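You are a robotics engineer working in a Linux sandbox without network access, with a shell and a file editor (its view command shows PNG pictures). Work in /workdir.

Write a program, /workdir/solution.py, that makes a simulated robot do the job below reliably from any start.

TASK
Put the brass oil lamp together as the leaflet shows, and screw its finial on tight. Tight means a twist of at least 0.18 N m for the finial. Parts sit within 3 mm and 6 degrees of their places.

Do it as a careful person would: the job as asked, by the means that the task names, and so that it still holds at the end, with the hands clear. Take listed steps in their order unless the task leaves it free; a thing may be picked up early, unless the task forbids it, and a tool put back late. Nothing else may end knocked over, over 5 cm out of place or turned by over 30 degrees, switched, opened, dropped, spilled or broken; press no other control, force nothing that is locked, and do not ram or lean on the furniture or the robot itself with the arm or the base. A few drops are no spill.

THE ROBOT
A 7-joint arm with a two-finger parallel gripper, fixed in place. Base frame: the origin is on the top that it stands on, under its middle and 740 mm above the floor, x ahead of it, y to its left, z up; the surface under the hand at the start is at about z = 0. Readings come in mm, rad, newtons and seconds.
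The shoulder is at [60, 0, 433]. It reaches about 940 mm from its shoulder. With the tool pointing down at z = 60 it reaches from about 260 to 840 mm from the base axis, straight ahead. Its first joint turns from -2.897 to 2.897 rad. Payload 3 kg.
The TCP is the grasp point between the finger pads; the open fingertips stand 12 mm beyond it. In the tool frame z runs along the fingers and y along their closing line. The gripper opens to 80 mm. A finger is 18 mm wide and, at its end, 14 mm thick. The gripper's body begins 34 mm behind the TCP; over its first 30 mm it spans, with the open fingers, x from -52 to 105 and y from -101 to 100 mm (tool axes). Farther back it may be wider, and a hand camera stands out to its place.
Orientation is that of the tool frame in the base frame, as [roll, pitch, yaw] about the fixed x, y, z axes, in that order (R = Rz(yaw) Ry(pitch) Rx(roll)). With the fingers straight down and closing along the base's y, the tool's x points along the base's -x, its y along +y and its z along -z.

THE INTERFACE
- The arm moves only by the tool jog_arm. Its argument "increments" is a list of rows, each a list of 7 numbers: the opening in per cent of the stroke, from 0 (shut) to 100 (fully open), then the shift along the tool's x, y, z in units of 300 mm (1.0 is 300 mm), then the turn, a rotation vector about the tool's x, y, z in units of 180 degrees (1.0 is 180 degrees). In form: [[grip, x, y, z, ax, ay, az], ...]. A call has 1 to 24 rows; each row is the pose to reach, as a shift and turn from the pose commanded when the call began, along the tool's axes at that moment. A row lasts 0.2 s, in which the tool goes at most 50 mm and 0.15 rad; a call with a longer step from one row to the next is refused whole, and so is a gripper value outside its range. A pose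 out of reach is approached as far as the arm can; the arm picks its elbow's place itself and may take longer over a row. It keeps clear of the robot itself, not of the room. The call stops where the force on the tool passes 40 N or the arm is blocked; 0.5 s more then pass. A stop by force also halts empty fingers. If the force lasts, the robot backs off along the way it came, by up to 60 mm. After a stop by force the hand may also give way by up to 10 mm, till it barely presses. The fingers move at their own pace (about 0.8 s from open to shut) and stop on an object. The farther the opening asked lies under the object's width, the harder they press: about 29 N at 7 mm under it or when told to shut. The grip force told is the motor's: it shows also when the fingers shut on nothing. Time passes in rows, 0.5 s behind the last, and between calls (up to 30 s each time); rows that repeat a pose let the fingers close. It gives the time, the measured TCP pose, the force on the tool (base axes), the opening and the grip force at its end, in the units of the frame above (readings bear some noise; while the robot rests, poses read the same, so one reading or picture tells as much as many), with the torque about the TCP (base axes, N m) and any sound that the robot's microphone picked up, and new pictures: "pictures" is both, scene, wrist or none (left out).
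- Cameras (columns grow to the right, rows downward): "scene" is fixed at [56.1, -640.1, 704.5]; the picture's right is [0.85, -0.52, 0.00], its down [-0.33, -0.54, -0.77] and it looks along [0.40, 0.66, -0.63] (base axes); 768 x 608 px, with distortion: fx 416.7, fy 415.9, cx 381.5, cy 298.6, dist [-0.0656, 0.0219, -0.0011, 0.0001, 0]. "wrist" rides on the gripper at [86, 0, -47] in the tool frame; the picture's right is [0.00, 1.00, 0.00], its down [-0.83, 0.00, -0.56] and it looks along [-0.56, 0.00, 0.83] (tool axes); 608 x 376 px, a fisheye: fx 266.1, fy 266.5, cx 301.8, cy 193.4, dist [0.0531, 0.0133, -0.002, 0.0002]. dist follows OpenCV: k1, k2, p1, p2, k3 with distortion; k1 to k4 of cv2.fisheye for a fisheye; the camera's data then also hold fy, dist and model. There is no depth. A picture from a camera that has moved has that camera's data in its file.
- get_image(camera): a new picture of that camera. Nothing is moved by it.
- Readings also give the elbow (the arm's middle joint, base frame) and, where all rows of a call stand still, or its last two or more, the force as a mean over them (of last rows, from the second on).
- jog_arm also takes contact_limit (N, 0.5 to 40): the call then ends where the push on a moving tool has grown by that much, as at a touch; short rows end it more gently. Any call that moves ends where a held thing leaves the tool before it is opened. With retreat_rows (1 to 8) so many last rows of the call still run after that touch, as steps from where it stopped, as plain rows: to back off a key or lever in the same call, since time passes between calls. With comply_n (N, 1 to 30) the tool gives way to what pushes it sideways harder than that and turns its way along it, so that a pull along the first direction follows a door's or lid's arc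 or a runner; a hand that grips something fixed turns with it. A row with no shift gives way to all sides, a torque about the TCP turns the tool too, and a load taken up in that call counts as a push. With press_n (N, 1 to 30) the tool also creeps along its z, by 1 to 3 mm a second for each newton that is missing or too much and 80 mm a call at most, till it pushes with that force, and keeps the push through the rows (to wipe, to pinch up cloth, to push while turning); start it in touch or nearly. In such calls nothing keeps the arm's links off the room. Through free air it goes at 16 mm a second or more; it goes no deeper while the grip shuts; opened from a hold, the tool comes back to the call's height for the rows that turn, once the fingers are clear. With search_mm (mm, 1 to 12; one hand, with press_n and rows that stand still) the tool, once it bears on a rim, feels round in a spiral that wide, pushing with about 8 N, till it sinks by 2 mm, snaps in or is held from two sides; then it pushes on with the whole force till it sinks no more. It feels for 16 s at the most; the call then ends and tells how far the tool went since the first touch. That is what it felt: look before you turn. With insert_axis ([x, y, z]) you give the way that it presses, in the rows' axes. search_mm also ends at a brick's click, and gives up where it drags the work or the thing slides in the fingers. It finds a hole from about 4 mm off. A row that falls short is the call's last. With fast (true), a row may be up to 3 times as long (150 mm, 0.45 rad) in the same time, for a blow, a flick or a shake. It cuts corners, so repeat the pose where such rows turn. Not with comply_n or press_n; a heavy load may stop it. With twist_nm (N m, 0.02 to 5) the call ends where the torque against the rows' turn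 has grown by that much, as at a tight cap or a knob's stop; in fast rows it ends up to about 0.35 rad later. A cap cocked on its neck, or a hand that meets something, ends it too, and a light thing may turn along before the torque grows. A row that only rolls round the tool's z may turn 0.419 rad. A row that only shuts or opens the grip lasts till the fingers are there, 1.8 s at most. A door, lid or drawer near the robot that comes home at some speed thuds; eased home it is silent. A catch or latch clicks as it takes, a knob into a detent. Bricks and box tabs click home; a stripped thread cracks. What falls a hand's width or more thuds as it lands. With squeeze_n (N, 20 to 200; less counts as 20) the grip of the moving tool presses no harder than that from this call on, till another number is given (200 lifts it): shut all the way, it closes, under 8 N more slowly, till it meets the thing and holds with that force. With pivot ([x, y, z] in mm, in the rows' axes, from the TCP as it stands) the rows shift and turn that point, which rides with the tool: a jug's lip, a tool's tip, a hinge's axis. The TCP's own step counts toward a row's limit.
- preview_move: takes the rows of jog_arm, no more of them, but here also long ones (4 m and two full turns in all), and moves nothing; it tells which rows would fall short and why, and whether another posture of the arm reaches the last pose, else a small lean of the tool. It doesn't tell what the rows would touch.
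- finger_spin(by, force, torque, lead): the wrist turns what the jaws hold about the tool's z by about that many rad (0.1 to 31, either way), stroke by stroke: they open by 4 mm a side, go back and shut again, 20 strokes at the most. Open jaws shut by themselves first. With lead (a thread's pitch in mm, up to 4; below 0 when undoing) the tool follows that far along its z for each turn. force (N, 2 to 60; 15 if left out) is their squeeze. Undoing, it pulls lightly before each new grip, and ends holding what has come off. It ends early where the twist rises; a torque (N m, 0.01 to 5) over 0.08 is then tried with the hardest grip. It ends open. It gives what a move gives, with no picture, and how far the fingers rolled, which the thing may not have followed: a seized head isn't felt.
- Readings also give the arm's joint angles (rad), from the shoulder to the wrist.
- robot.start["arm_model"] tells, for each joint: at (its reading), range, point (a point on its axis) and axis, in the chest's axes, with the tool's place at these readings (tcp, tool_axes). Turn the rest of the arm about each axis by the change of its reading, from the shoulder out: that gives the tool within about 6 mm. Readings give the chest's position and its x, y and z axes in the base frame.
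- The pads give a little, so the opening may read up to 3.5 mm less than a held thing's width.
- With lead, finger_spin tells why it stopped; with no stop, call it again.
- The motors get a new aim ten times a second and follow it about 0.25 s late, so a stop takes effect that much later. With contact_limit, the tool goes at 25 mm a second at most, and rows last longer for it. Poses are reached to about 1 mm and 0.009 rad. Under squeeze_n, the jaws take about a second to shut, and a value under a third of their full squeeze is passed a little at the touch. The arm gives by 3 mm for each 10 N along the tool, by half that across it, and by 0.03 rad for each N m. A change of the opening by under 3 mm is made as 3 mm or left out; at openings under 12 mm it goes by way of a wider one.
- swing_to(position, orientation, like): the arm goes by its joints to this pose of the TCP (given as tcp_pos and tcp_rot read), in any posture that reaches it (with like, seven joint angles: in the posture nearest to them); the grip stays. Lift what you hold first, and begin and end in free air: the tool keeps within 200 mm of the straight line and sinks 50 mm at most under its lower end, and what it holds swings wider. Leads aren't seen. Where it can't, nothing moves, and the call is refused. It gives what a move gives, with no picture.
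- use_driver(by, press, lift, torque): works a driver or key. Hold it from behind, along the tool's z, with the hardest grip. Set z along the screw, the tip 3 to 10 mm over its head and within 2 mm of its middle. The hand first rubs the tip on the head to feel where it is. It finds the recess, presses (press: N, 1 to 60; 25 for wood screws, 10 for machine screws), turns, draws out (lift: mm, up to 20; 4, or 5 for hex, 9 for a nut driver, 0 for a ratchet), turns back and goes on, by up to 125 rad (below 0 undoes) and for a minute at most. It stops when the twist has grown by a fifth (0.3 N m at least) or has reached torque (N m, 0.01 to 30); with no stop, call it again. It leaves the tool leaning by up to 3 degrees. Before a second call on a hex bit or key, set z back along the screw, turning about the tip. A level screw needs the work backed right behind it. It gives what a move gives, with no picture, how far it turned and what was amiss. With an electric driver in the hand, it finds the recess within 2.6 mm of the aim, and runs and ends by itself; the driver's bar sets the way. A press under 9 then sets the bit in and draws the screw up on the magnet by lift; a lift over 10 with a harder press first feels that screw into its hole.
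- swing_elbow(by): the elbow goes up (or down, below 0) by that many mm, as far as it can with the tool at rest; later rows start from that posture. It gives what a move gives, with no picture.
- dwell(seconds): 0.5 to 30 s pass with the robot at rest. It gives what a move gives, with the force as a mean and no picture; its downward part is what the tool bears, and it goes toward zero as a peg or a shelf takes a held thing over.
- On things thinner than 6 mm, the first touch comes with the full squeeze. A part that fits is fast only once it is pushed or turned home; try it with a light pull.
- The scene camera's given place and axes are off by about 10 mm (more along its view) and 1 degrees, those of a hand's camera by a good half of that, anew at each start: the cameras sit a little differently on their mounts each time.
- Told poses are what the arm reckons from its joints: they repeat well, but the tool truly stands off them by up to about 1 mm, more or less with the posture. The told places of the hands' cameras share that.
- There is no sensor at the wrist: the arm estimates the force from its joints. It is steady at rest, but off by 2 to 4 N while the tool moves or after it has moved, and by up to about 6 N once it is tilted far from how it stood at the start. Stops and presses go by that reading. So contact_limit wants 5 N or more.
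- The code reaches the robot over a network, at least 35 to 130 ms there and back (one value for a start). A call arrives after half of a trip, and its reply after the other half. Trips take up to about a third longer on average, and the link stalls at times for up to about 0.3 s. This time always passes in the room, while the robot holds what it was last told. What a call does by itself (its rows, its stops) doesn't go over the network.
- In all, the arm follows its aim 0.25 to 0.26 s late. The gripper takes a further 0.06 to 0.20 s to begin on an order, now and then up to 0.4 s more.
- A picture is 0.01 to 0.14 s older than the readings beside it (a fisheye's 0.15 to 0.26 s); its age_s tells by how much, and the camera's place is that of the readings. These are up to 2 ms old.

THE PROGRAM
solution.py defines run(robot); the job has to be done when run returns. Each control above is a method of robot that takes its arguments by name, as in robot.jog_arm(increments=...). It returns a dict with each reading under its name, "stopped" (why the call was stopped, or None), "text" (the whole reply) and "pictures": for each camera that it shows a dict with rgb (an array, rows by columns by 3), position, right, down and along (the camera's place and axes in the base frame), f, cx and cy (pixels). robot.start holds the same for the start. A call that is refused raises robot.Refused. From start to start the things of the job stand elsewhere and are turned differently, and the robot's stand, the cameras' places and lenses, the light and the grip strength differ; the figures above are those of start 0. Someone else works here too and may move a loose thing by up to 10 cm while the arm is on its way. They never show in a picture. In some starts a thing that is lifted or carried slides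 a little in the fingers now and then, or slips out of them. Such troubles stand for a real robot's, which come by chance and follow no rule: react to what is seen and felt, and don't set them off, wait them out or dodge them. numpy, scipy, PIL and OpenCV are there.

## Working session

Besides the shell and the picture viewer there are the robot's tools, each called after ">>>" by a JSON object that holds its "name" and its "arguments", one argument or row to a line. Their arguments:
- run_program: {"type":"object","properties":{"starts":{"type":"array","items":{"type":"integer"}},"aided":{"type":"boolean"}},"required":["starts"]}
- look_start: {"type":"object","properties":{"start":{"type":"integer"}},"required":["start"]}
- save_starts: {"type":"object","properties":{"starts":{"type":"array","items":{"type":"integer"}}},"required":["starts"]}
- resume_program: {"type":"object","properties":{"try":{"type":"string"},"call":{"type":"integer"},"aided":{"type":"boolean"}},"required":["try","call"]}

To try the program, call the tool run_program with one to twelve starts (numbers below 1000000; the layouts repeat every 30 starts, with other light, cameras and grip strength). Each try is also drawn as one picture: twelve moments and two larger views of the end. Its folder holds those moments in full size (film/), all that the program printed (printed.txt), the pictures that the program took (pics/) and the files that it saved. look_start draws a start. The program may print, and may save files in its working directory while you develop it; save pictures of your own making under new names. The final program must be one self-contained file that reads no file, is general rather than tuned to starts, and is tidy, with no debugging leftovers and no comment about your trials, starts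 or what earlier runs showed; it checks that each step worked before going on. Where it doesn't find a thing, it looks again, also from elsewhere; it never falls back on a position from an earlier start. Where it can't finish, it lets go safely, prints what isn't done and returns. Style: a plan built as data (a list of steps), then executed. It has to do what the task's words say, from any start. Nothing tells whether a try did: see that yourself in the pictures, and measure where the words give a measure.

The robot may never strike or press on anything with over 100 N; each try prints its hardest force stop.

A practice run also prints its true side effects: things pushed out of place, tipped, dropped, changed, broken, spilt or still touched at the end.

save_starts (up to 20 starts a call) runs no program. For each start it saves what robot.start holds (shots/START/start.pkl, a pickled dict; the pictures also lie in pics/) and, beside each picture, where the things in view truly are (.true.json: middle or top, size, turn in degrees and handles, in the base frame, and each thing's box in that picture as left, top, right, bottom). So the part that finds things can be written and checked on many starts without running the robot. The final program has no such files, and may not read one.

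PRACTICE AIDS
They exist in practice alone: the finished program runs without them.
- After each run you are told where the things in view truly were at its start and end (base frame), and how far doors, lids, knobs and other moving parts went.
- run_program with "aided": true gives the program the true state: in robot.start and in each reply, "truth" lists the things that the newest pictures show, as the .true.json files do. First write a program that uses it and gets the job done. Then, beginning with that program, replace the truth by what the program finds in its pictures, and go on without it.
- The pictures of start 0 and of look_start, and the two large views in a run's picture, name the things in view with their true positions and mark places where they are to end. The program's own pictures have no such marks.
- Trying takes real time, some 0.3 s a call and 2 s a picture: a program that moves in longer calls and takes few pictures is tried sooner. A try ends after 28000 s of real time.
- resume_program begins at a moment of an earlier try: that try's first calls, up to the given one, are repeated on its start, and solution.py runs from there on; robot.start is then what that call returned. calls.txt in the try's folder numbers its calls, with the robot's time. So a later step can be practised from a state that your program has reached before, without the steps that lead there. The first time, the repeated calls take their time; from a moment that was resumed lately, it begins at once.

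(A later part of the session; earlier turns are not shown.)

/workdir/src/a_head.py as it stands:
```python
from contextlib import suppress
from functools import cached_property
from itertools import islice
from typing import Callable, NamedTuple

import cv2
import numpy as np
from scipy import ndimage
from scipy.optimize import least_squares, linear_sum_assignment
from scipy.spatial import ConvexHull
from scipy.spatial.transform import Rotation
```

```bash
cd /workdir && grep -v "  pic " runs/020_start13/trace.txt | cut -c1-250
```

```text
  34.5 search ['ball', 'vase', 'spool', 'finial', 'small dish', 'cone', 'disc', 'bell', 'large dish']
  50.4     close bell moved [ 0.2 -0.  -0. ] lean 0.0 inset 0.07 True n 69 bore 1 res 0.22 err [-0.4 -0.1 -0. ] tilt 0
  53.4     close bell moved [-0.1 -0.  -0. ] lean 0.0 inset -0.26 True n 69 bore 1 res 0.11 err [-0.3 -0.1 -0. ] tilt 0
  55.5   ! jog_arm thread>fetch>take>move tcp [303.5  42.7  27.1] gap 56.1 F [1.1, -1.1, 0.2] stopped in row 7: the arm was blocked (forearm on something outside); the commanded pose is now the measured o  
  55.5   X take Failure the fingers met something on their way to the bell
  60.6     close bell moved [ 0.2 -0.1 -0. ] lean 0.0 inset 0.09 True n 70 bore 1 res 0.20 err [-0.5 -0.2 -0. ] tilt 0
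  63.5     close bell moved [-0.1 -0.  -0. ] lean 0.0 inset -0.24 True n 69 bore 1 res 0.12 err [-0.2  0.1 -0. ] tilt 0
  65.7   ! jog_arm thread>fetch>take>move tcp [305.   43.2  28.3] gap 56.1 F [-0.8, -0.8, -1.0] stopped in row 7: the arm was blocked (forearm on something outside); the commanded pose is now the measured o  
  65.7   X take Failure the fingers met something on their way to the bell
  71.2     close bell moved [ 0.2 -0.1 -0. ] lean 0.0 inset 0.09 True n 70 bore 1 res 0.20 err [-0.7  0.2 -0. ] tilt 0
  73.9     close bell moved [-0. -0. -0.] lean 0.0 inset -0.21 True n 69 bore 1 res 0.09 err [-0.3 -0.  -0. ] tilt 0
  79.2     close bell moved [ 0.6 -0.2 -0. ] lean 0.0 inset -0.66 True n 62 bore 1 res 0.37 err [ 0.3 -0.2 -0. ] tilt 0
  82.8 take bell threading_grips True q [ 0.3  0.5 -0.3  2.5  0.4  1.  -0. ] tilt 0.72
  89.6     close bell moved [-0.2 -0.2 -0.9] lean 2.0 inset -0.66 True n 63 bore 1 res 0.13 err [-0.2  0.6 -1.5] tilt 0
  89.6     close bell moved [-0.4 -0.3 -0. ] lean 0.0 inset -0.66 True n 63 bore 1 res 0.35 err [-0.4  0.5 -0.6] tilt 0
  89.6 sight lamp [384.3 160.3   0. ] [-0.7  0.3] q [ 0.5  0.3 -0.1  2.2 -0.   1.4 -0. ]
  96.9 enter [ -0.3   0.3 199.5]
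 113.3     height bell -0.5 [ -0.5 394.5 474. ] [385.0, 161.0, 41.0]
 120.7     close vase moved [-0.1  0.2 -0. ] lean 0.0 inset 0.47 True n 63 bore 1 res 0.18 err [ 0.1 -0.5 -0. ] tilt 0
 123.8     close vase moved [ 0.  0. -0.] lean 0.0 inset 0.16 True n 63 bore 1 res 0.07 err [ 0.1 -0.2 -0. ] tilt 0
 129.1     close vase moved [-0.6 -0.3 -0. ] lean 0.0 inset -0.10 True n 80 bore 1 res 0.47 err [-0.5  0.5 -0. ] tilt 0
 132.8 take vase threading_grips True q [ 1.5  1.  -0.6  1.8 -0.1  0.9 -1. ] tilt 0.72
 139.3     close vase moved [-0.2 -0.2  0.1] lean 1.2 inset -0.10 True n 52 bore 1 res 0.20 err [-0.5  0.3  0.2] tilt 0
 139.3     close vase moved [-0.3 -0.4  0.7] lean 0.0 inset -0.10 True n 52 bore 1 res 0.37 err [-0.6  0.2  0.8] tilt 0
 139.3 sight lamp [384.5 160.2   0. ] [-0.5  0.2] q [ 1.5  0.4 -1.   2.3  0.1  1.3 -0.4]
 146.5 enter [ -0.5  -0.4 200.7]
 158.6   ! swing_to is_seated>visit>travel>swing_over tcp [525.5 300.8 457.3] gap 80.1 F [-0.3, -0.3, -0.8]   
 162.8   ! swing_to is_seated>visit>travel>swing_over tcp [598.6 131.4 457.1] gap 80.1 F [-1.0, -1.4, -1.1]   
 162.8 swing_over [ 1.3 -0.  -1.1  2.  -0.   1.1 -2.7]
 166.8     height vase -0.5 [  -0.5 1066.  1287. ] [385.0, 161.0, 65.0]
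 177.6     close disc moved [ 0.2  0.  -0. ] lean 0.0 inset -0.32 True n 82 bore 1 res 0.22 err [-0.2  0.2 -0. ] tilt 0
 180.4     close disc moved [-0. -0.  0.] lean 0.0 inset -0.35 True n 80 bore 1 res 0.10 err [0.1 0.2 0. ] tilt 0
 185.5     close disc moved [ 0.3  0.  -0. ] lean 0.0 inset -0.84 True n 72 bore 1 res 0.29 err [ 0.5  0.2 -0. ] tilt 0
 189.1 take disc threading_grips True q [ 1.1  1.1 -1.   2.2  0.8  1.4 -0.8] tilt 0.72
 197.7     close disc moved [-0.  -0.1 -1.1] lean 2.5 inset -0.84 True n 83 bore 1 res 0.15 err [ 0.6  0.  -0.5] tilt 3
 197.7     close disc moved [-0.1 -0.1 -0.4] lean 0.0 inset -0.84 True n 83 bore 1 res 0.25 err [ 0.5 -0.   0.2] tilt 3
 197.7 sight lamp [384.5 160.3   0. ] [-0.5  0.3] q [ 1.8  0.8 -1.3  2.2  0.5  1.5 -0.7]
 205.3 enter [  0.4  -0.1 200.1]
 218.0   ! swing_to is_seated>visit>travel>swing_over tcp [568.7 219.1 457.4] gap 80.1 F [0.5, 0.0, -1.7]   
 221.8   ! swing_to is_seated>visit>travel>swing_over tcp [583.7 180.6 456.8] gap 80.1 F [-0.9, -0.2, 0.1]   
 221.8 swing_over [ 1.9 -0.  -1.6  2.  -0.   1.1 -2.9]
 225.6     height disc 2.5 [   2.5  899.5 1094. ] [385.0, 160.0, 86.0]
 232.8     close spool moved [-0.1  0.1 -0. ] lean 0.0 inset -0.11 True n 50 bore 1 res 0.26 err [-0.7  0.3 -0. ] tilt 0
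 236.2     close spool moved [-0.1  0.1  0. ] lean 0.0 inset -0.47 True n 61 bore 1 res 0.22 err [-0.5  0.1  0. ] tilt 0
 241.3     close spool moved [ 0.2  0.3 -0. ] lean 0.0 inset -0.23 True n 86 bore 1 res 0.31 err [-0.3  0.3 -0. ] tilt 0
 245.1 take spool threading_grips True q [ 1.5  1.3 -1.   1.6  0.5  0.8 -1.5] tilt 0.71
 251.7     close spool moved [ 0.1  0.1 -0.7] lean 0.5 inset -0.23 True n 72 bore 1 res 0.12 err [ 0.4  0.5 -0.4] tilt 0
 251.7     close spool moved [ 0.2  0.2 -1.1] lean 0.0 inset -0.23 True n 72 bore 1 res 0.13 err [ 0.4  0.6 -0.8] tilt 0
 251.7 sight lamp [384.6 160.2   0. ] [-0.4  0.2] q [ 1.9  1.  -1.3  2.2  0.6  1.5 -0.8]
 259.1 enter [  0.4   0.6 200.2]
 272.4   ! swing_to is_seated>visit>travel>swing_over tcp [562.7 232.8 457.4] gap 80.1 F [-2.3, 1.1, -0.7]   
 276.1   ! swing_to is_seated>visit>travel>swing_over tcp [583.8 181.1 457.2] gap 80.1 F [-0.6, -1.7, -1.2]   
 276.1 swing_over [ 1.7  0.  -1.4  2.   0.   1.1 -2.9]
 279.9     height spool -0.5 [ -0.5 556.5 660. ] [385.0, 160.0, 104.0]
 293.2     close large dish moved [-0.1  0.   0. ] lean 0.0 inset -0.07 True n 73 bore 1 res 0.14 err [-0.2  0.3  0. ] tilt 0
 296.1     close large dish moved [-0.4  0.6 -0. ] lean 0.0 inset 0.55 True n 84 bore 1 res 0.17 err [-0.6  1.  -0. ] tilt 0
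 301.0     close large dish moved [-0.1 -0.1  0. ] lean 0.0 inset 0.95 True n 73 bore 1 res 0.16 err [-0.7  0.8  0. ] tilt 0
 304.6 take large dish threading_grips True q [ 0.6  1.2 -1.1  2.4  1.   1.4 -0.8] tilt 0.72
 315.1     close large dish moved [ 0.1  0.  -0. ] lean 0.3 inset 0.95 True n 77 bore 1 res 0.11 err [-0.2 -0.1  0.3] tilt 17
 315.1     close large dish moved [ 0.1 -0.   0.1] lean 0.0 inset 0.95 True n 77 bore 1 res 0.12 err [-0.2 -0.1  0.4] tilt 17
 315.1 sight lamp [384.6 160.3   0. ] [-0.4  0.3] q [ 1.9  0.8 -1.4  2.3  0.7  1.3 -0.7]
 323.2 enter [ -0.9   0.  200.3]
 335.0   ! swing_to is_seated>visit>travel>swing_over tcp [572.8 210.1 457.3] gap 79.9 F [-1.0, -1.3, 0.0]   
 339.0   ! swing_to is_seated>visit>travel>swing_over tcp [583.2 182.7 456.8] gap 79.9 F [-1.8, 0.9, -0.2]   
 339.0 swing_over [ 1.9 -0.  -1.5  2.  -0.   1.1 -2.9]
 342.6     height large dish 1.5 [   1.5 5022.5 5559. ] [384.0, 160.0, 129.0]
 349.8     close ball moved [-0.1  0.1 -0. ] lean 0.0 inset 0.59 True n 52 bore 1 res 0.15 err [-0.1  0.2 -0. ] tilt 0
 352.6     close ball moved [-0. -0. -0.] lean 0.0 inset 0.49 True n 78 bore 1 res 0.07 err [-0.3  0.1 -0. ] tilt 0
 357.8     close ball moved [ 0.5  0.4 -0. ] lean 0.0 inset 0.21 True n 63 bore 1 res 0.30 err [ 0.3 -0.5 -0. ] tilt 0
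 361.6 take ball threading_grips True q [ 1.9  1.3 -1.   1.7  0.5  0.8 -1.5] tilt 0.72
 369.9     close ball moved [-0.2 -0.2  0.3] lean 1.8 inset 0.21 True n 64 bore 1 res 0.09 err [-0.9 -0.1  0.5] tilt 0
 369.9     close ball moved [-0.8 -0.9  2.7] lean 0.0 inset 0.21 True n 64 bore 1 res 0.21 err [-1.5 -0.9  2.9] tilt 0
 369.9 sight lamp [384.2 159.9   0. ] [-0.8 -0.1] q [ 1.9  1.  -1.4  2.2  0.6  1.5 -0.9]
 376.8 enter [ -0.3   0.1 199.8]
 380.2   ! jog_arm thread>move tcp [385.1 161.1 158.4] gap 29.0 F [-1.5, 0.8, 0.8] stopped in row 13: the force on the tool changed by as much as was asked; the commanded pose now lies on the r  
 381.3   ! jog_arm thread>move tcp [385.1 161.1 158.4] gap 29.0 F [-1.5, 0.7, 0.9] stopped in row 2: the force on the tool changed by as much as was asked; the commanded pose now lies on the ro  
 389.1   ! swing_to is_seated>visit>travel>swing_over tcp [567.6 223.1 457.6] gap 80.1 F [-1.0, 0.0, 0.2]   
 392.8   ! swing_to is_seated>visit>travel>swing_over tcp [584.  181.7 457.7] gap 80.1 F [-1.3, -1.3, 0.7]   
 392.8 swing_over [ 2.4  0.  -2.1  2.   0.   1.1 -2.9]
 396.4     height ball 0.0 [  0. 343. 442.] [385.0, 161.0, 152.0]
 402.4   ! swing_to thread>fetch>take>visit>travel>swing_over tcp [587.2 171.  457.8] gap 33.7 F [-0.3, -0.8, -0.5]   
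 405.9   ! swing_to thread>fetch>take>visit>travel>swing_over tcp [525.9 300.2 456.9] gap 33.7 F [-1.0, -1.3, 0.3]   
 405.9 swing_over [ 2.1  0.  -1.6  2.  -0.   1.1 -1. ]
 410.1     close small dish moved [ 0. -0.  0.] lean 0.0 inset 0.01 True n 82 bore 1 res 0.16 err [-0.5  0.1  0. ] tilt 0
 413.3     close small dish moved [ 0.2 -0.3 -0. ] lean 0.0 inset 0.11 True n 76 bore 1 res 0.17 err [-0.2 -0.2 -0. ] tilt 0
 418.5     close small dish moved [ 0.1 -0.2 -0. ] lean 0.0 inset 0.32 True n 77 bore 1 res 0.21 err [-0.1 -0.4 -0. ] tilt 0
 422.3 take small dish threading_grips True q [ 1.4  1.  -0.8  2.   0.   0.7 -1.2] tilt 0.72
 428.0     close small dish moved [ 0.  -0.1 -0.4] lean 0.5 inset 0.32 True n 71 bore 1 res 0.16 err [-0.6 -0.4 -0.1] tilt 9
 428.0     close small dish moved [ 0.  -0.1 -0.5] lean 0.0 inset 0.32 True n 71 bore 1 res 0.18 err [-0.6 -0.4 -0.2] tilt 9
 428.0 sight lamp [384.4 160.2   0. ] [-0.6  0.2] q [ 1.7  0.4 -1.2  2.3  0.2  1.2 -0.5]
 435.5 enter [  0.1  -0.5 200.5]
 444.6   ! swing_to is_seated>visit>travel>swing_over tcp [534.7 285.6 457.3] gap 80.1 F [-1.2, -0.1, -0.2]   
 448.8   ! swing_to is_seated>visit>travel>swing_over tcp [583.5 182.3 456.6] gap 80.1 F [-1.8, -0.3, 0.7]   
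 448.8 swing_over [ 2.  -0.  -1.6  2.  -0.   1.1 -2.9]
 452.2     height small dish 0.0 [   0.  2186.5 2468. ] [385.0, 160.0, 173.0]
 452.2   X visit OutOfReach no pose for it is in reach and clear
 452.2   X take OutOfReach no pose for it is in reach and clear
 456.9     close cone moved [-0.  -0.1  0. ] lean 0.0 inset 0.07 True n 52 bore 1 res 0.32 err [0.3 0.5 0. ] tilt 0
 459.7     close cone moved [-0.4 -0.   0. ] lean 0.0 inset 0.71 True n 74 bore 0 res 0.58 err [0.2 0.6 0. ] tilt 0
 464.7     close cone moved [ 1.1  1.3 -0. ] lean 0.0 inset 1.29 False n 20 bore 0 res 0.21 err [ 1.3  0.9 -0. ] tilt 0
 468.2 take cone moving_grips True q [ 0.6  0.5 -0.4  2.2  0.4  0.8 -3.3] tilt -0.40
 479.2   ! jog_arm thread>fetch>put_down>move tcp [451.  342.1  16. ] gap 28.8 F [-0.3, -0.1, 0.9] stopped in row 10: the force on the tool changed by as much as was asked; the commanded pose now lies on the r  
 483.4 put_down [('finial', array([674.7, 185. ,  13.5]), array([ 0.7, -0.7,  0. ])), ('cone', array([451.1, 342.1,   6. ]), array([0., 0., 1.]))]
 490.8     close cone moved [-0.  0. -0.] lean 0.0 inset -0.04 True n 55 bore 1 res 0.15 err [ 0.3 -0.  -0. ] tilt 0
 493.6     close cone moved [-0.  -0.1 -0. ] lean 0.0 inset 0.13 True n 46 bore 1 res 0.30 err [ 0.3 -0.2 -0. ] tilt 0
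 498.7     close cone moved [0.6 0.3 0. ] lean 0.0 inset -0.12 True n 55 bore 1 res 0.26 err [-0.1  0.2  0. ] tilt 0
 502.3 take cone threading_grips True q [ 2.   1.  -0.9  2.1  0.2  0.7 -1.2] tilt 0.72
 510.6     close cone moved [ 0.3  0.3 -1.7] lean 1.1 inset -0.12 True n 65 bore 1 res 0.09 err [-0.1 -0.1 -2.1] tilt 0
 510.6     close cone moved [ 0.4  0.4 -2.1] lean 0.0 inset -0.12 True n 65 bore 1 res 0.11 err [ 0.1  0.  -2.5] tilt 0
 510.6 sight lamp [384.2 160.4   0. ] [-0.8  0.4] q [ 1.7  0.7 -1.2  2.2  0.4  1.5 -0.6]
 517.6 enter [  0.3  -0.1 200.5]
 526.1   ! swing_to is_seated>visit>travel>swing_over tcp [564.2 229.7 457.9] gap 80.1 F [-1.3, -0.3, -0.3]   
 530.0   ! swing_to is_seated>visit>travel>swing_over tcp [583.6 181.9 457.1] gap 80.1 F [-0.4, -0.7, -0.1]   
 530.0 swing_over [ 1.7  0.  -1.3  2.   0.   1.1 -2.9]
 533.5     height cone -2.0 [ -2.  313.5 423. ] [384.0, 160.0, 190.0]
 537.9     close finial moved [ 0.1 -0.1  0. ] lean 0.0 inset 0.15 True n 69 bore 0 res 0.38 err [-0.7  0.2 -0.5] tilt 90
 540.7     close finial moved [-0.  0.  0.] lean 0.0 inset 0.13 True n 70 bore 0 res 0.30 err [-0.4 -0.2 -0.5] tilt 90
 545.7     close finial moved [-0.4 -0.4 -0. ] lean 0.0 inset 0.00 True n 81 bore 0 res 0.33 err [ 0.2 -0.7 -0.5] tilt 90
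 549.5 take finial moving_grips True q [ 1.4  1.1 -0.9  2.   0.8  0.4 -2.3] tilt 0.50
 559.6   ! jog_arm screw_on>fetch>put_down>move tcp [444.2 346.4  16.5] gap 26.6 F [-2.5, -0.7, 1.2] stopped in row 10: the force on the tool changed by as much as was asked; the commanded pose now lies on the r  
 563.5 put_down [('finial', array([453.5, 345.3,  13.5]), array([ 0.9, -0.5,  0. ]))]
 570.3   ! swing_to screw_on>fetch>take>visit>travel>swing_over tcp [415.4 425.2 456.9] gap 42.7 F [-1.4, -1.3, 0.1]   
 574.9   ! swing_to screw_on>fetch>take>visit>travel>swing_over tcp [540.  276.7 456.8] gap 42.7 F [-1.2, -0.7, 0.1]   
 574.9 swing_over [ 2.2  0.  -1.6  2.   0.   1.1 -2.3]
 579.2     close finial moved [ 0.1 -0.1 -0. ] lean 0.0 inset 0.51 True n 52 bore 0 res 0.30 err [-1.5  1.1 -0.5] tilt 90
 582.2     close finial moved [ 0.8 -0.4 -0. ] lean 0.0 inset 0.82 True n 60 bore 0 res 0.32 err [-0.9  0.7 -0.5] tilt 90
 587.3     close finial moved [ 2.7 -1.1 -0. ] lean 0.0 inset 0.50 True n 56 bore 0 res 0.49 err [ 1.2 -1.   0.5] tilt 90
 591.1 take finial moving_grips True q [ 1.   0.8 -0.6  1.9  1.   1.1 -2.8] tilt -0.52
 605.0   ! jog_arm screw_on>fetch>put_down>move tcp [394.4 400.7  16.8] gap 26.2 F [-2.2, -0.9, 0.8] stopped in row 9: the force on the tool changed by as much as was asked; the commanded pose now lies on the ro  
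 608.9 put_down []
 613.5 search ['finial']
 618.6     close finial moved [-0.1 -0.1 -0. ] lean 0.0 inset 0.86 True n 49 bore 0 res 0.40 err [-0.5 -0.2 -0. ] tilt 0
 621.3     close finial moved [-0.  -0.1 -0. ] lean 0.0 inset 0.67 True n 88 bore 0 res 0.33 err [-0.2 -0.4 -0. ] tilt 0
 626.5     close finial moved [-1.1 -0.2 -0. ] lean 0.0 inset 0.36 True n 84 bore 0 res 0.30 err [-0.2 -0.5 -0. ] tilt 0
 630.0 take finial threading_grips True q [ 1.9  0.9 -1.   2.2  1.2  0.8 -1.3] tilt 0.00
 635.2     close finial moved [-0.  -0.7  0.4] lean 1.2 inset 0.36 True n 79 bore 0 res 0.20 err [ 0.  -0.7 -0.3] tilt 0
 635.2     close finial moved [ 0.  -0.4  0.4] lean 0.0 inset 0.36 True n 79 bore 0 res 0.23 err [ 0.1 -0.4 -0.3] tilt 0
 635.2 sight lamp [384.4 161.1   0. ] [-0.6  1.1] q [ 2.3  0.6 -1.5  2.6  0.9  0.8 -1.4]
 642.8   ! jog_arm screw_on>enter>move tcp [385.1 160.7 223.8] gap 26.4 F [-2.4, -1.3, 1.0] stopped in row 6: the force on the tool changed by as much as was asked; the commanded pose now lies on the ro  
 649.0   ! swing_to screw_on>enter>sight>visit>travel>swing_over tcp [559.7 239.9 457.6] gap 26.4 F [-0.5, -1.4, -1.2]   
 653.0   ! swing_to screw_on>enter>sight>visit>travel>swing_over tcp [505.  330.7 457.1] gap 26.4 F [-1.0, -0.3, -0.5]   
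 653.0 swing_over [ 2.3 -0.  -1.7  2.  -0.   1.1 -0.8]
 657.8     close finial moved [-0.1 -0.3  0.1] lean 1.0 inset 0.36 True n 79 bore 0 res 0.17 err [-0.8 -1.5  0.3] tilt 0
 657.8     close finial moved [-0.1 -0.1  0.1] lean 0.0 inset 0.36 True n 79 bore 0 res 0.20 err [-0.8 -1.3  0.3] tilt 0
 657.8 sight lamp [384.4 161.    0. ] [-0.6  1. ] q [ 2.4  0.1 -1.7  2.6  0.2  0.5 -0.9]
 665.2   ! jog_arm screw_on>enter>move tcp [384.8 161.7 224.5] gap 26.4 F [-0.9, -2.1, 0.3] stopped in row 5: the force on the tool changed by as much as was asked; the commanded pose now lies on the ro  
 671.1   ! swing_to screw_on>enter>sight>visit>travel>swing_over tcp [555.9 247.5 457.3] gap 26.4 F [-0.6, -1.7, -0.7]   
 675.3   ! swing_to screw_on>enter>sight>visit>travel>swing_over tcp [515.  317.2 457. ] gap 26.4 F [-0.3, -2.3, -0.3]   
 675.3 swing_over [ 2.4 -0.  -1.8  2.  -0.   1.1 -0.6]
 680.0     close finial moved [-0.1 -0.2 -0. ] lean 0.4 inset 0.36 True n 58 bore 0 res 0.17 err [-0.3 -1.3  0.2] tilt 0
 680.0     close finial moved [-0.  -0.  -0.1] lean 0.0 inset 0.36 True n 58 bore 0 res 0.17 err [-0.2 -1.2  0.1] tilt 0
 680.0 sight lamp [384.4 160.9   0. ] [-0.6  0.9] q [ 2.4 -0.  -1.8  2.6 -0.1  0.5 -0.6]
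 687.5   ! jog_arm screw_on>enter>move tcp [385.6 162.3 225.4] gap 26.4 F [-0.8, -1.5, -1.5] stopped in row 6: the force on the tool changed by as much as was asked; the commanded pose now lies on the ro  
 693.5   ! swing_to screw_on>enter>sight>visit>travel>swing_over tcp [554.8 250.2 457.1] gap 26.4 F [-1.7, -0.1, -1.2]   
 697.7   ! swing_to screw_on>enter>sight>visit>travel>swing_over tcp [514.7 318.  456.8] gap 26.4 F [-1.9, -2.7, -1.8]   
 697.7 swing_over [ 2.4 -0.  -1.8  2.  -0.   1.1 -0.6]
 702.4     close finial moved [-0.2 -0.6  0.5] lean 0.5 inset 0.36 True n 58 bore 0 res 0.12 err [-1.2 -2.5  0.7] tilt 4
 702.4     close finial moved [-0.3 -0.8  0.6] lean 0.0 inset 0.36 True n 58 bore 0 res 0.13 err [-1.3 -2.7  0.8] tilt 4
 702.4 sight lamp [384.2 161.    0. ] [-0.8  1. ] q [ 2.4 -0.  -1.8  2.6 -0.   0.5 -0.6]
 709.8   ! jog_arm screw_on>enter>move tcp [384.5 162.4 223.9] gap 26.4 F [-1.8, -1.6, 0.4] stopped in row 6: the force on the tool changed by as much as was asked; the commanded pose now lies on the ro  
 715.5   ! swing_to screw_on>enter>sight>visit>travel>swing_over tcp [554.  251.  457.4] gap 26.4 F [-2.0, -1.5, -2.2]   
 719.7   ! swing_to screw_on>enter>sight>visit>travel>swing_over tcp [524.1 302.9 457.2] gap 26.4 F [0.0, -1.3, -2.2]   
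 719.7 swing_over [ 2.4  0.  -1.8  2.   0.   1.1 -0.5]
 724.4     close finial moved [ 0.1  0.1 -0.1] lean 0.3 inset 0.36 True n 64 bore 0 res 0.13 err [-1.2 -2.2  1.6] tilt 4
 724.4     close finial moved [ 0.   0.  -0.1] lean 0.0 inset 0.36 True n 64 bore 0 res 0.13 err [-1.3 -2.3  1.6] tilt 4
 724.4 sight lamp [383.9 161.1   0. ] [-1.1  1.1] q [ 2.4 -0.1 -1.9  2.6 -0.2  0.5 -0.3]
 732.0   ! jog_arm screw_on>enter>move tcp [384.  162.1 224.5] gap 26.4 F [-1.2, -1.3, 0.3] stopped in row 6: the force on the tool changed by as much as was asked; the commanded pose now lies on the ro  
 737.9   ! swing_to screw_on>enter>sight>visit>travel>swing_over tcp [556.3 247.1 457.1] gap 26.4 F [0.0, -0.3, -1.4]   
 742.0   ! swing_to screw_on>enter>sight>visit>travel>swing_over tcp [533.6 288.3 456.8] gap 26.4 F [-1.6, -1.6, -1.3]   
 742.0 swing_over [ 2.4  0.  -1.8  2.  -0.   1.1 -0.3]
 746.6     close finial moved [ 0.1  0.1 -0.1] lean 0.3 inset 0.36 True n 59 bore 0 res 0.13 err [-1.1 -1.9  1. ] tilt 4
 746.6     close finial moved [ 0.1  0.1 -0.1] lean 0.0 inset 0.36 True n 59 bore 0 res 0.15 err [-1.1 -2.   1. ] tilt 4
 746.6 sight lamp [384.5 161.2   0. ] [-0.5  1.2] q [ 2.4 -0.1 -1.9  2.6 -0.3  0.5 -0.1]
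 754.6   ! jog_arm screw_on>enter>move tcp [384.5 160.2 221.1] gap 26.4 F [-1.9, -3.5, -2.8] stopped in row 8: the force on the tool changed by as much as was asked; the commanded pose now lies on the ro  
 754.6 enter [ -0.9  -2.  203.3]
 805.1   ! finger_spin screw_on tcp [384.5 160.4 218.7] gap 41.6 F [-1.1, -0.9, 0.8]   : [2.238, 0.583, -1.574, 2.752, 1.033, 0.702, 0.307]|elbow: [17.0, 188.0, 696.9]|chest position: [-0.0, -0.1, 433.1]|chest axes: [[1.0, 0.0, 0.0], [0.0, 1.0, 0.0],
 857.2   ! finger_spin screw_on tcp [384.7 160.9 216. ] gap 41.6 F [-0.6, -0.1, 0.0]   s: [2.218, 0.789, -1.541, 2.73, 1.21, 0.873, 1.648]|elbow: [-11.2, 230.0, 654.1]|chest position: [-0.0, -0.1, 433.1]|chest axes: [[1.0, 0.0, 0.0], [0.0, 1.0, 0.0],
 923.0   ! finger_spin screw_on tcp [384.7 160.8 214.2] gap 41.8 F [-0.2, -1.3, 0.5] the twist at the wrist rose to the torque asked for  76.0, 107.1, 741.0]|chest position: [-0.0, -0.1, 433.1]|chest axes: [[1.0, 0.0, 0.0], [0.0, 1.0, 0.0], [0.0, 0.0
 956.6   ! swing_to is_seated>visit>travel>swing_over tcp [556.7 245.9 456.7] gap 79.6 F [-1.5, -1.0, -0.2]   
 961.0   ! swing_to is_seated>visit>travel>swing_over tcp [583.7 182.  456.6] gap 79.6 F [-0.2, -0.9, -0.7]   
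 961.0 swing_over [ 2.2 -0.  -1.9  2.  -0.   1.1 -2.9]
 964.2     height finial 0.5 [  0.5 777.  987. ] [385.0, 160.0, 218.0]
```

```bash
cd /workdir && ls && wc -l src/* && cat mk.sh && cat dev_tail.py
```

```text
all_truth.txt
body.py
cam.py
core.py
dev_job.py
dev_t1.py
dev_tail.py
dev_truth.py
exp_base.py
job.py
kin0.py
mk.sh
mont.py
pics
runs
shots
solution.py
src
start0
tmp
vt.py
   11 src/a_head.py
  204 src/b_body.py
  129 src/c_parts.py
  292 src/d_see.py
  193 src/e_arm.py
  196 src/f_world.py
  478 src/g_job.py
 1503 total
cd /workdir; cat src/a_head.py src/b_body.py src/c_parts.py src/d_see.py src/e_arm.py src/f_world.py src/g_job.py > core.py
cat core.py dev_tail.py > solution.py


# ================= dev
import pickle, time, sys, traceback
np.set_printoptions(suppress=True, linewidth=200, precision=1)
LOG=[];T0=time.time();JOB=[None];TR={}
TN={'bell piece':BELL,'vase piece':VASE,'disc piece':DISC,'spool piece':SPOOL,'large oil dish':LARGE_DISH,'ball piece':BALL,'small oil dish':SMALL_DISH,'cone piece':CONE,'finial':FINIAL,'lamp foot':FOOT}
OUT=open('trace.txt','w')
def say(*x):
    r=JOB[0].arm.reply;print('%6.1f'%r['time'],*x,file=OUT,flush=True)
def _stack(): return '>'.join(f.name for f in traceback.extract_stack()[:-2] if hasattr(Job,f.name) and f.name not in('look',))
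_call=Arm.call
def call(s,control,**k):
    if time.time()-T0>2400: raise SystemExit('wall time')
    r=_call(s,control,**k)
    for t in r.get('truth') or []:
        if t['name'] in TN: TR[TN[t['name']]]=t
    if r.get('pictures'):
        j=JOB[0];tag=_stack();LOG.append((tag,r,dict(held=None if j.held is None else (j.held.part.name,j.held.base,j.held.axis),lamp=j.world.lamp,mount=tuple(j.world.mount),stacked=[p.name for p in j.world.stacked])));say('  pic',len(LOG)-1,tag,'tcp',np.array(r['tcp_pos']),'gap',r['finger_gap'])
    if r['stopped'] or r.get('heard') or control!='jog_arm': say('  !',control,_stack(),'tcp',np.array(r['tcp_pos']),'gap',r['finger_gap'],'F',r['contact_force'],(r['stopped'] or '')[:110],r.get('heard') or '',r['text'][-230:].replace('\n','|') if control=='finger_spin' else '')
    return r
Arm.call=call
def err(b):
    t=TR.get(b.part);return '' if t is None else 'err %s tilt %s'%(b.middle-t['centre'],t['tilt'])
_fc=fit_close
def fit_close(view,unhidden,body,inset,slack):
    c=_fc(view,unhidden,body,inset,slack);say('    close',body.part.name,'moved',c.body.middle-body.middle,'lean %.1f'%np.degrees(np.arccos(min(1,c.body.axis@body.axis))),'inset %.2f'%c.inset,c.fits,'n %d bore %d res %.2f'%view.dbg,err(c.body));return c
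_he=World.height_error
def he(s,view,part):
    e=_he(s,view,part);say('    height',part.name,e,np.array(view.dbg),TR.get(part,{}).get('centre'));return e
World.height_error=he
def wrapm(name,after=None):
    f=getattr(Job,name)
    def g(s,*a,**k):
        try: r=f(s,*a,**k)
        except (Failure,GiveUp) as e: say('  X',name,type(e).__name__,e);raise
        if after: say(name,*after(s,r,*a))
        return r
    setattr(Job,name,g)
wrapm('take',lambda s,r,p,g:(p.name,g.__name__,r,'q',s.arm.joints,'tilt %.2f'%np.arcsin(s.arm.pose.R[2,0])))
wrapm('sight',lambda s,r:('lamp',s.world.lamp,(s.world.lamp-TR[FOOT]['centre'])[:2] if TR else '','q',s.arm.joints))
wrapm('enter',lambda s,r,d:(s.held.carried_by(s.arm.pose).base-s.world.lamp,))
wrapm('calibrate',lambda s,r:(s.world.mount.p-s.world.told_mount.p,'spread %.2f'%s.world.spread,len(s.world.tips),len(s.world.things),len(s.world.named),'leaflet %.2f'%s.world.leaflet_score))
wrapm('is_seated',lambda s,r,p:(p.name,r,'real %.0f'%(time.time()-T0)))
wrapm('put_down',lambda s,r:([(p.name,t.body.middle,t.body.axis) for p,t in s.world.named.items() if len(s.world.rests[p])>1],))
wrapm('swing_over',lambda s,r,q:(s.arm.joints,));wrapm('search',lambda s,r,*a:([p.name for p in s.world.named],));wrapm('visit');wrapm('check_hold')
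_init=Job.__init__
def init(s,robot): _init(s,robot);JOB[0]=s
Job.__init__=init
_run=run
def run(robot):
    try: _run(robot)
    finally: pickle.dump(LOG,open('log.pkl','wb'))
```

```bash
cd /workdir && cat src/a_head* src/b_body* src/c_parts*
```

```text
from contextlib import suppress
from functools import cached_property
from itertools import islice
from typing import Callable, NamedTuple

import cv2
import numpy as np
from scipy import ndimage
from scipy.optimize import least_squares, linear_sum_assignment
from scipy.spatial import ConvexHull
from scipy.spatial.transform import Rotation


# ---------------------------------------------------------------- geometry

UP = np.array([0.0, 0.0, 1.0])


def unit(v):
    return v / np.linalg.norm(v, axis=-1, keepdims=True)


def heading(angle):
    return np.array([np.cos(angle), np.sin(angle), 0.0])


def square_to(axis):
    """Two unit vectors square to an axis and to each other."""
    u = unit(np.cross(axis, [0.6, 0.48, 0.64] if abs(axis @ [0.6, 0.48, 0.64]) < 0.9 else UP))
    return u, np.cross(axis, u)


def spin(vector):
    return Rotation.from_rotvec(vector).as_matrix()


def rotvec(matrix):
    return Rotation.from_matrix(matrix).as_rotvec()


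def wrap(angle):
    return (angle + np.pi) % (2 * np.pi) - np.pi


def hand_down(azimuth, tilt=0.0):
    """Tool axes with the camera toward azimuth; a tilt over 0 raises the camera."""
    x = heading(azimuth)
    return np.column_stack([x, np.cross(-UP, x), -UP]) @ spin([0, tilt, 0])


class Pose(NamedTuple):
    p: np.ndarray
    R: np.ndarray

    def shifted(self, shift):
        return Pose(self.p + shift, self.R)

    def at_height(self, z):
        return Pose(np.array([self.p[0], self.p[1], z]), self.R)

    def between(self, other, step, turn_step):
        """Evenly spaced poses after this one, up to the other."""
        shift, turn = other.p - self.p, rotvec(self.R.T @ other.R)
        n = max(1, int(np.ceil(max(np.linalg.norm(shift) / step, np.linalg.norm(turn) / turn_step))))
        return [Pose(self.p + shift * k / n, self.R @ spin(turn * k / n)) for k in range(1, n + 1)]


# ---------------------------------------------------------------- the arm's model

SHOULDER = np.array([60.0, 0.0, 433.0])
LINKS = [(0, 0, 0), (0, 0, -1), (0, 316, 1), (82.5, 0, 1), (-82.5, 384, -1), (0, 0, 1), (88, 0, 1)]
JOINT_SIGN = np.array([1, 1, 1, -1, 1, -1, 1])
JOINT_ZERO = np.array([0, 0, 0, 0, 0, np.pi, np.pi])
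JOINT_LOW = np.array([-2.86, -1.72, -2.86, 0.52, -2.86, -0.57, -3.64])
JOINT_HIGH = np.array([2.86, 1.72, 2.86, 3.03, 2.86, 3.12, 2.07])
TOOL_LENGTH = 207.1


def link_frames(q):
    """The frames of the seven links and of the tool, as 4 x 4 matrices."""
    frame = np.eye(4)
    frame[:3, 3] = SHOULDER
    frames = []
    for (a, d, quarter), angle in zip(LINKS, JOINT_SIGN * q + JOINT_ZERO):
        c, s, flat = np.cos(angle), np.sin(angle), 1 - abs(quarter)
        frame = frame @ np.array([[c, -s, 0, a],
                                  [s * flat, c * flat, -quarter, -d * quarter],
                                  [s * quarter, c * quarter, flat, d * flat],
                                  [0, 0, 0, 1]])
        frames.append(frame)
    tool = frame.copy()
    tool[:3, 3] += TOOL_LENGTH * frame[:3, 2]
    return np.array(frames + [tool])


def tool_pose(q):
    frame = link_frames(q)[7]
    return Pose(frame[:3, 3], frame[:3, :3])


def solve_joints(pose, q):
    """Joint angles near q for a pose, kept off their limits; None if there are none."""
    q = np.array(q, float)
    for k in range(24):
        frames = link_frames(q)
        p, R = frames[7, :3, 3], frames[7, :3, :3]
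        error = np.r_[(pose.p - p) / 300, rotvec(pose.R @ R.T)]
        axes = frames[:7, :3, 2] * JOINT_SIGN[:, None]
        jacobian = np.hstack([np.cross(axes, p - frames[:7, :3, 3]) / 300, axes]).T
        left, gains, right = np.linalg.svd(jacobian)
        push = np.maximum(JOINT_LOW + 0.2 - q, 0) - np.maximum(q - JOINT_HIGH + 0.2, 0)
        idle = right[6]
        slide = np.clip(idle @ push / (idle ** 2 @ (push != 0) + 0.05), -0.25, 0.25) if k < 16 else 0.0
        if np.abs(error).max() < 2e-3 and abs(slide) < 0.02:
            return q if np.all((q > JOINT_LOW + 0.06) & (q < JOINT_HIGH - 0.06)) else None
        step = right[:6].T @ (left.T @ error * gains / (gains ** 2 + 1e-4))
        q += step * min(1.0, 0.4 / max(np.abs(step).max(), 1e-9)) + slide * idle
    return None


def posture(pose):
    """Joint angles for a pose with the elbow up; None if there are none."""
    wrist = pose.p - TOOL_LENGTH * pose.R[:, 2] - SHOULDER
    bearing = np.clip(np.arctan2(wrist[1], wrist[0]), -2.6, 2.6)
    azimuth = np.arctan2(pose.R[1, 1], pose.R[0, 1]) + np.pi / 2
    roll = wrap(bearing + np.pi - azimuth + 0.79) - 0.79
    return solve_joints(pose, [bearing, 0.7, 0.0, 2.2, 0.0, 0.2, roll])


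def strain(q):
    """How close a posture comes to the joints' limits; 0 is well inside them."""
    return np.sum(np.maximum(0.65 - np.minimum(q - JOINT_LOW, JOINT_HIGH - q), 0) ** 2)


def box_points(x, y, z, spacing=14.0):
    """Points on the faces of a box, as spheres without a radius."""
    lines = [np.linspace(a, b, int(np.ceil((b - a) / spacing)) + 1) for a, b in (x, y, z)]
    grid = np.stack(np.meshgrid(*lines), -1).reshape(-1, 3)
    outer = np.any((grid == grid.min(0)) | (grid == grid.max(0)), axis=1)
    return np.c_[grid[outer], np.zeros(outer.sum())]


HAND = np.vstack([
    box_points((-21, 21), (-102, 102), (-76, -35)),
    box_points((-32, 32), (-104, 104), (-110, -76)),
    box_points((-53, -31), (-17, 17), (-84, -45)),
    box_points((-32, 32), (-90, -40), (-138, -108)),
    [(93, y, -67, 18) for y in (-6, 6)],
    [(x, 0, -105 + 0.38 * x, 9) for x in (35, 48, 61, 74)],
    [(0, 0, z, 47) for z in (-140, -170, -200, -230)],
])
ARM_SPHERES = {
    2: [(0, 0, -100, 62), (60, 50, 0, 65)],
    3: [(0, 0, 50, 62), (-82, 95, 0, 62)],
    4: [(0, 0, 0, 56), (0, 45, 0, 56), (0, 80, 0, 54), (0, 75, -60, 45), (0, 60, -120, 48),
        (0, 25, -175, 56), (0, 0, -230, 60)],
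    5: [(45, 0, 0, 52)],
}


def finger_points(gap):
    finger = np.vstack([box_points((-9, 9), (gap / 2, gap / 2 + 14), (-6, 12), 7.0),
                        box_points((-10, 10), (gap / 2 + 6, gap / 2 + 26), (-35, -12), 10.0)])
    return np.vstack([finger, finger * [1, -1, 1, 1]])


def placed(spheres, R, p):
    spheres = np.asarray(spheres, float)
    return np.c_[spheres[:, :3] @ R.T + p, spheres[:, 3]]


def arm_spheres(q):
    frames = link_frames(q)
    return np.vstack([placed(s, frames[k, :3, :3], frames[k, :3, 3]) for k, s in ARM_SPHERES.items()])


# ---------------------------------------------------------------- obstacles

class Post(NamedTuple):
    """An upright cylinder that the robot keeps a margin from."""
    xy: tuple
    radius: float
    top: float
    margin: float
    bottom: float = -50.0

    def distance(self, points):
        out = np.hypot(*(points[:, :2] - self.xy).T) - self.radius
        over = np.maximum(points[:, 2] - self.top, self.bottom - points[:, 2])
        return np.where((out > 0) & (over > 0), np.hypot(out, over), np.maximum(out, over))


class Block(NamedTuple):
    """A convex body, given by its faces, that the robot keeps a margin from."""
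    normals: np.ndarray
    offsets: np.ndarray
    margin: float

    def distance(self, points):
        return (points @ self.normals.T - self.offsets).max(axis=1)


def room_left(spheres, obstacles):
    """The least distance beyond the margins; below 0 is too close."""
    return min((o.distance(spheres[:, :3]) - spheres[:, 3]).min() - o.margin for o in obstacles)


STAND = [
    Block(np.vstack([np.eye(3), -np.eye(3)]), np.array([152, 222, 100, 200, 122, -68]), 5.0),
    Post((0, 0), 95, 70, 5.0),
    Post(SHOULDER[:2], 72, 300, 10.0, bottom=100),
    Post((0, 0), 105, 190, 10.0, bottom=100),
    Post(SHOULDER[:2], 105, 480, 10.0, bottom=300),
    Post((-165, 185), 45, 2000, 25.0),
]


# ---------------------------------------------------------------- the lamp's parts

class Part:
    """A turned part. outline: (height, radius) corners from its bottom to its top.

    width is what the fingers close on, toe how far over its bottom their tips may reach.
    """

    def __init__(self, name, outline, width=0.0, toe=1.5):
        self.name, self.width, self.toe = name, width, toe
        self.outline = np.array(outline, float)
        self.height, self.radius = self.outline.max(axis=0)
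        self.belly = self.outline[self.outline[:, 1] == self.radius, 0].mean()
        heights = np.linspace(0, self.height, 100)
        self.balance = np.average(heights, weights=np.interp(heights, *self.outline.T) ** 2)
        self.tipping = np.arctan2(self.outline[0, 1], self.balance)

    @cached_property
    def rests(self):
        """The ways in which it can rest on the table, upright first."""
        centre = np.array([self.balance, 0])
        corners = np.vstack([self.outline, self.outline * [1, -1]])
        corners = corners[ConvexHull(corners).vertices]
        rests = []
        for a, b in zip(corners, np.roll(corners, -1, axis=0)):
            along = unit(b - a)
            down = np.array([along[1], -along[0]])
            if down[1] >= 0 and a @ along < centre @ along < b @ along and np.linalg.norm(b - a) > 2:
                rests.append(Rest(self, np.arccos(-down[0]), (a - [self.height / 2, 0]) @ down))
        even = np.allclose(self.outline, self.outline[::-1] * [-1, 1] + [self.height, 0])
        return sorted((rest for rest in rests if rest.lean < 1.6 or not even), key=lambda rest: rest.lean)


class Rest(NamedTuple):
    """A way of resting: the lean of the part's axis from upright, and the height of its middle."""
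    part: Part
    lean: float
    height: float

    def at(self, x, y, azimuth=0.0):
        axis = np.sin(self.lean) * heading(azimuth) + np.cos(self.lean) * UP
        return Body(self.part, np.array([x, y, self.height]) - axis * self.part.height / 2, axis)


FOOT = Part("foot", [(0, 60), (5, 60), (11.3, 51.2), (32, 20)])
BELL = Part("bell", [(0, 20), (6, 20), (13, 12.3), (18, 10.5)], 40)
VASE = Part("vase", [(0, 12), (8, 18), (11.5, 18), (23, 11), (30, 10)], 36)
DISC = Part("disc", [(0, 23), (6.5, 23), (10.5, 14), (12, 5)], 46)
SPOOL = Part("spool", [(0, 12), (2.5, 12), (5, 8), (19, 8), (21.5, 12), (24, 12)], 24)
LARGE_DISH = Part("large dish", [(0, 23), (11.3, 52), (15, 52), (15, 11), (26, 11)], 22, toe=10.5)
BALL = Part("ball", [(0, 9.8), (8.5, 15), (11.5, 15), (20, 9.8)], 30)
SMALL_DISH = Part("small dish", [(0, 15), (7.4, 36), (10.5, 36), (10.5, 11), (22, 11)], 22, toe=12)
CONE = Part("cone", [(0, 11), (6, 15), (12, 15)], 30)
FINIAL = Part("finial", [(0, 10), (3, 10), (7, 13.5), (16.5, 13.5), (37, 2.7), (44, 1.3)], 27, toe=6)
STACK = [BELL, VASE, DISC, SPOOL, LARGE_DISH, BALL, SMALL_DISH, CONE]
ROD = Part("rod", [(0, 2.5), (207, 2.5)])
BORE = 3.5
TIP = 2.35


def seat_of(part):
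    """The height of a part's bottom on the finished lamp."""
    order = [FOOT] + STACK + [FINIAL]
    return sum(lower.height for lower in order[:order.index(part)])


class Body(NamedTuple):
    """A part at a place: the middle of its bottom face, and its axis."""
    part: Part
    base: np.ndarray
    axis: np.ndarray = UP

    @property
    def middle(self):
        return self.base + self.axis * self.part.height / 2

    @property
    def top(self):
        return self.base + self.axis * self.part.height

    @property
    def is_upright(self):
        return self.axis[2] > 0.99

    def shifted(self, shift):
        return Body(self.part, self.base + shift, self.axis)

    def seen_from(self, pose):
        return Body(self.part, pose.R.T @ (self.base - pose.p), pose.R.T @ self.axis)

    def carried_by(self, pose):
        return Body(self.part, pose.R @ self.base + pose.p, pose.R @ self.axis)

    def rings(self, count):
        """Points round each corner of the outline."""
        u, v = square_to(self.axis)
        angles = np.linspace(0, 2 * np.pi, count, endpoint=False)[:, None]
        heights, radii = self.part.outline.T[..., None, None]
        return self.base + heights * self.axis + radii * (np.cos(angles) * u + np.sin(angles) * v)

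    def slices(self):
        """Convex pieces, as points, that make up the body; they are short, for a lens that bends lines."""
        rings = self.rings(24)
        for a, b in zip(rings, rings[1:]):
            steps = np.linspace(a, b, int(np.linalg.norm(a[0] - b[0]) / 40) + 2)
            yield from map(np.vstack, zip(steps, steps[1:]))

    def points(self):
        return self.rings(16).reshape(-1, 3)

    def posts(self, margin):
        """Upright cylinders that hold the body: its wide part and what stands over that."""
        points = self.points()
        spread = np.hypot(*(points - self.middle)[:, :2].T)
        shoulder = points[spread > 0.7 * spread.max(), 2].max()
        over = spread[points[:, 2] >= shoulder + 1]
        posts = [Post(self.middle[:2], spread.max(), shoulder, margin, points[:, 2].min())]
        return posts + [Post(self.middle[:2], over.max() + 3, points[:, 2].max(), margin, shoulder)] if len(over) else posts


def leaflet_blocks(x, y, facing):
    """The slanted leaflet, whose lower edge has its middle at x, y, and the wall behind it."""
    edge, back = np.array([x, y, 0.0]), -heading(facing)
    side, slope = np.cross(UP, back), unit(134 * UP - 265 * back)
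    normals = np.array([slope, side, -side, UP, back, -back])
    return [Block(normals, normals @ edge + [0, 210, 210, 265, 193, 0], 16.0),
            Block(-back[None], -back[None] @ edge - 193, 25.0)]
```

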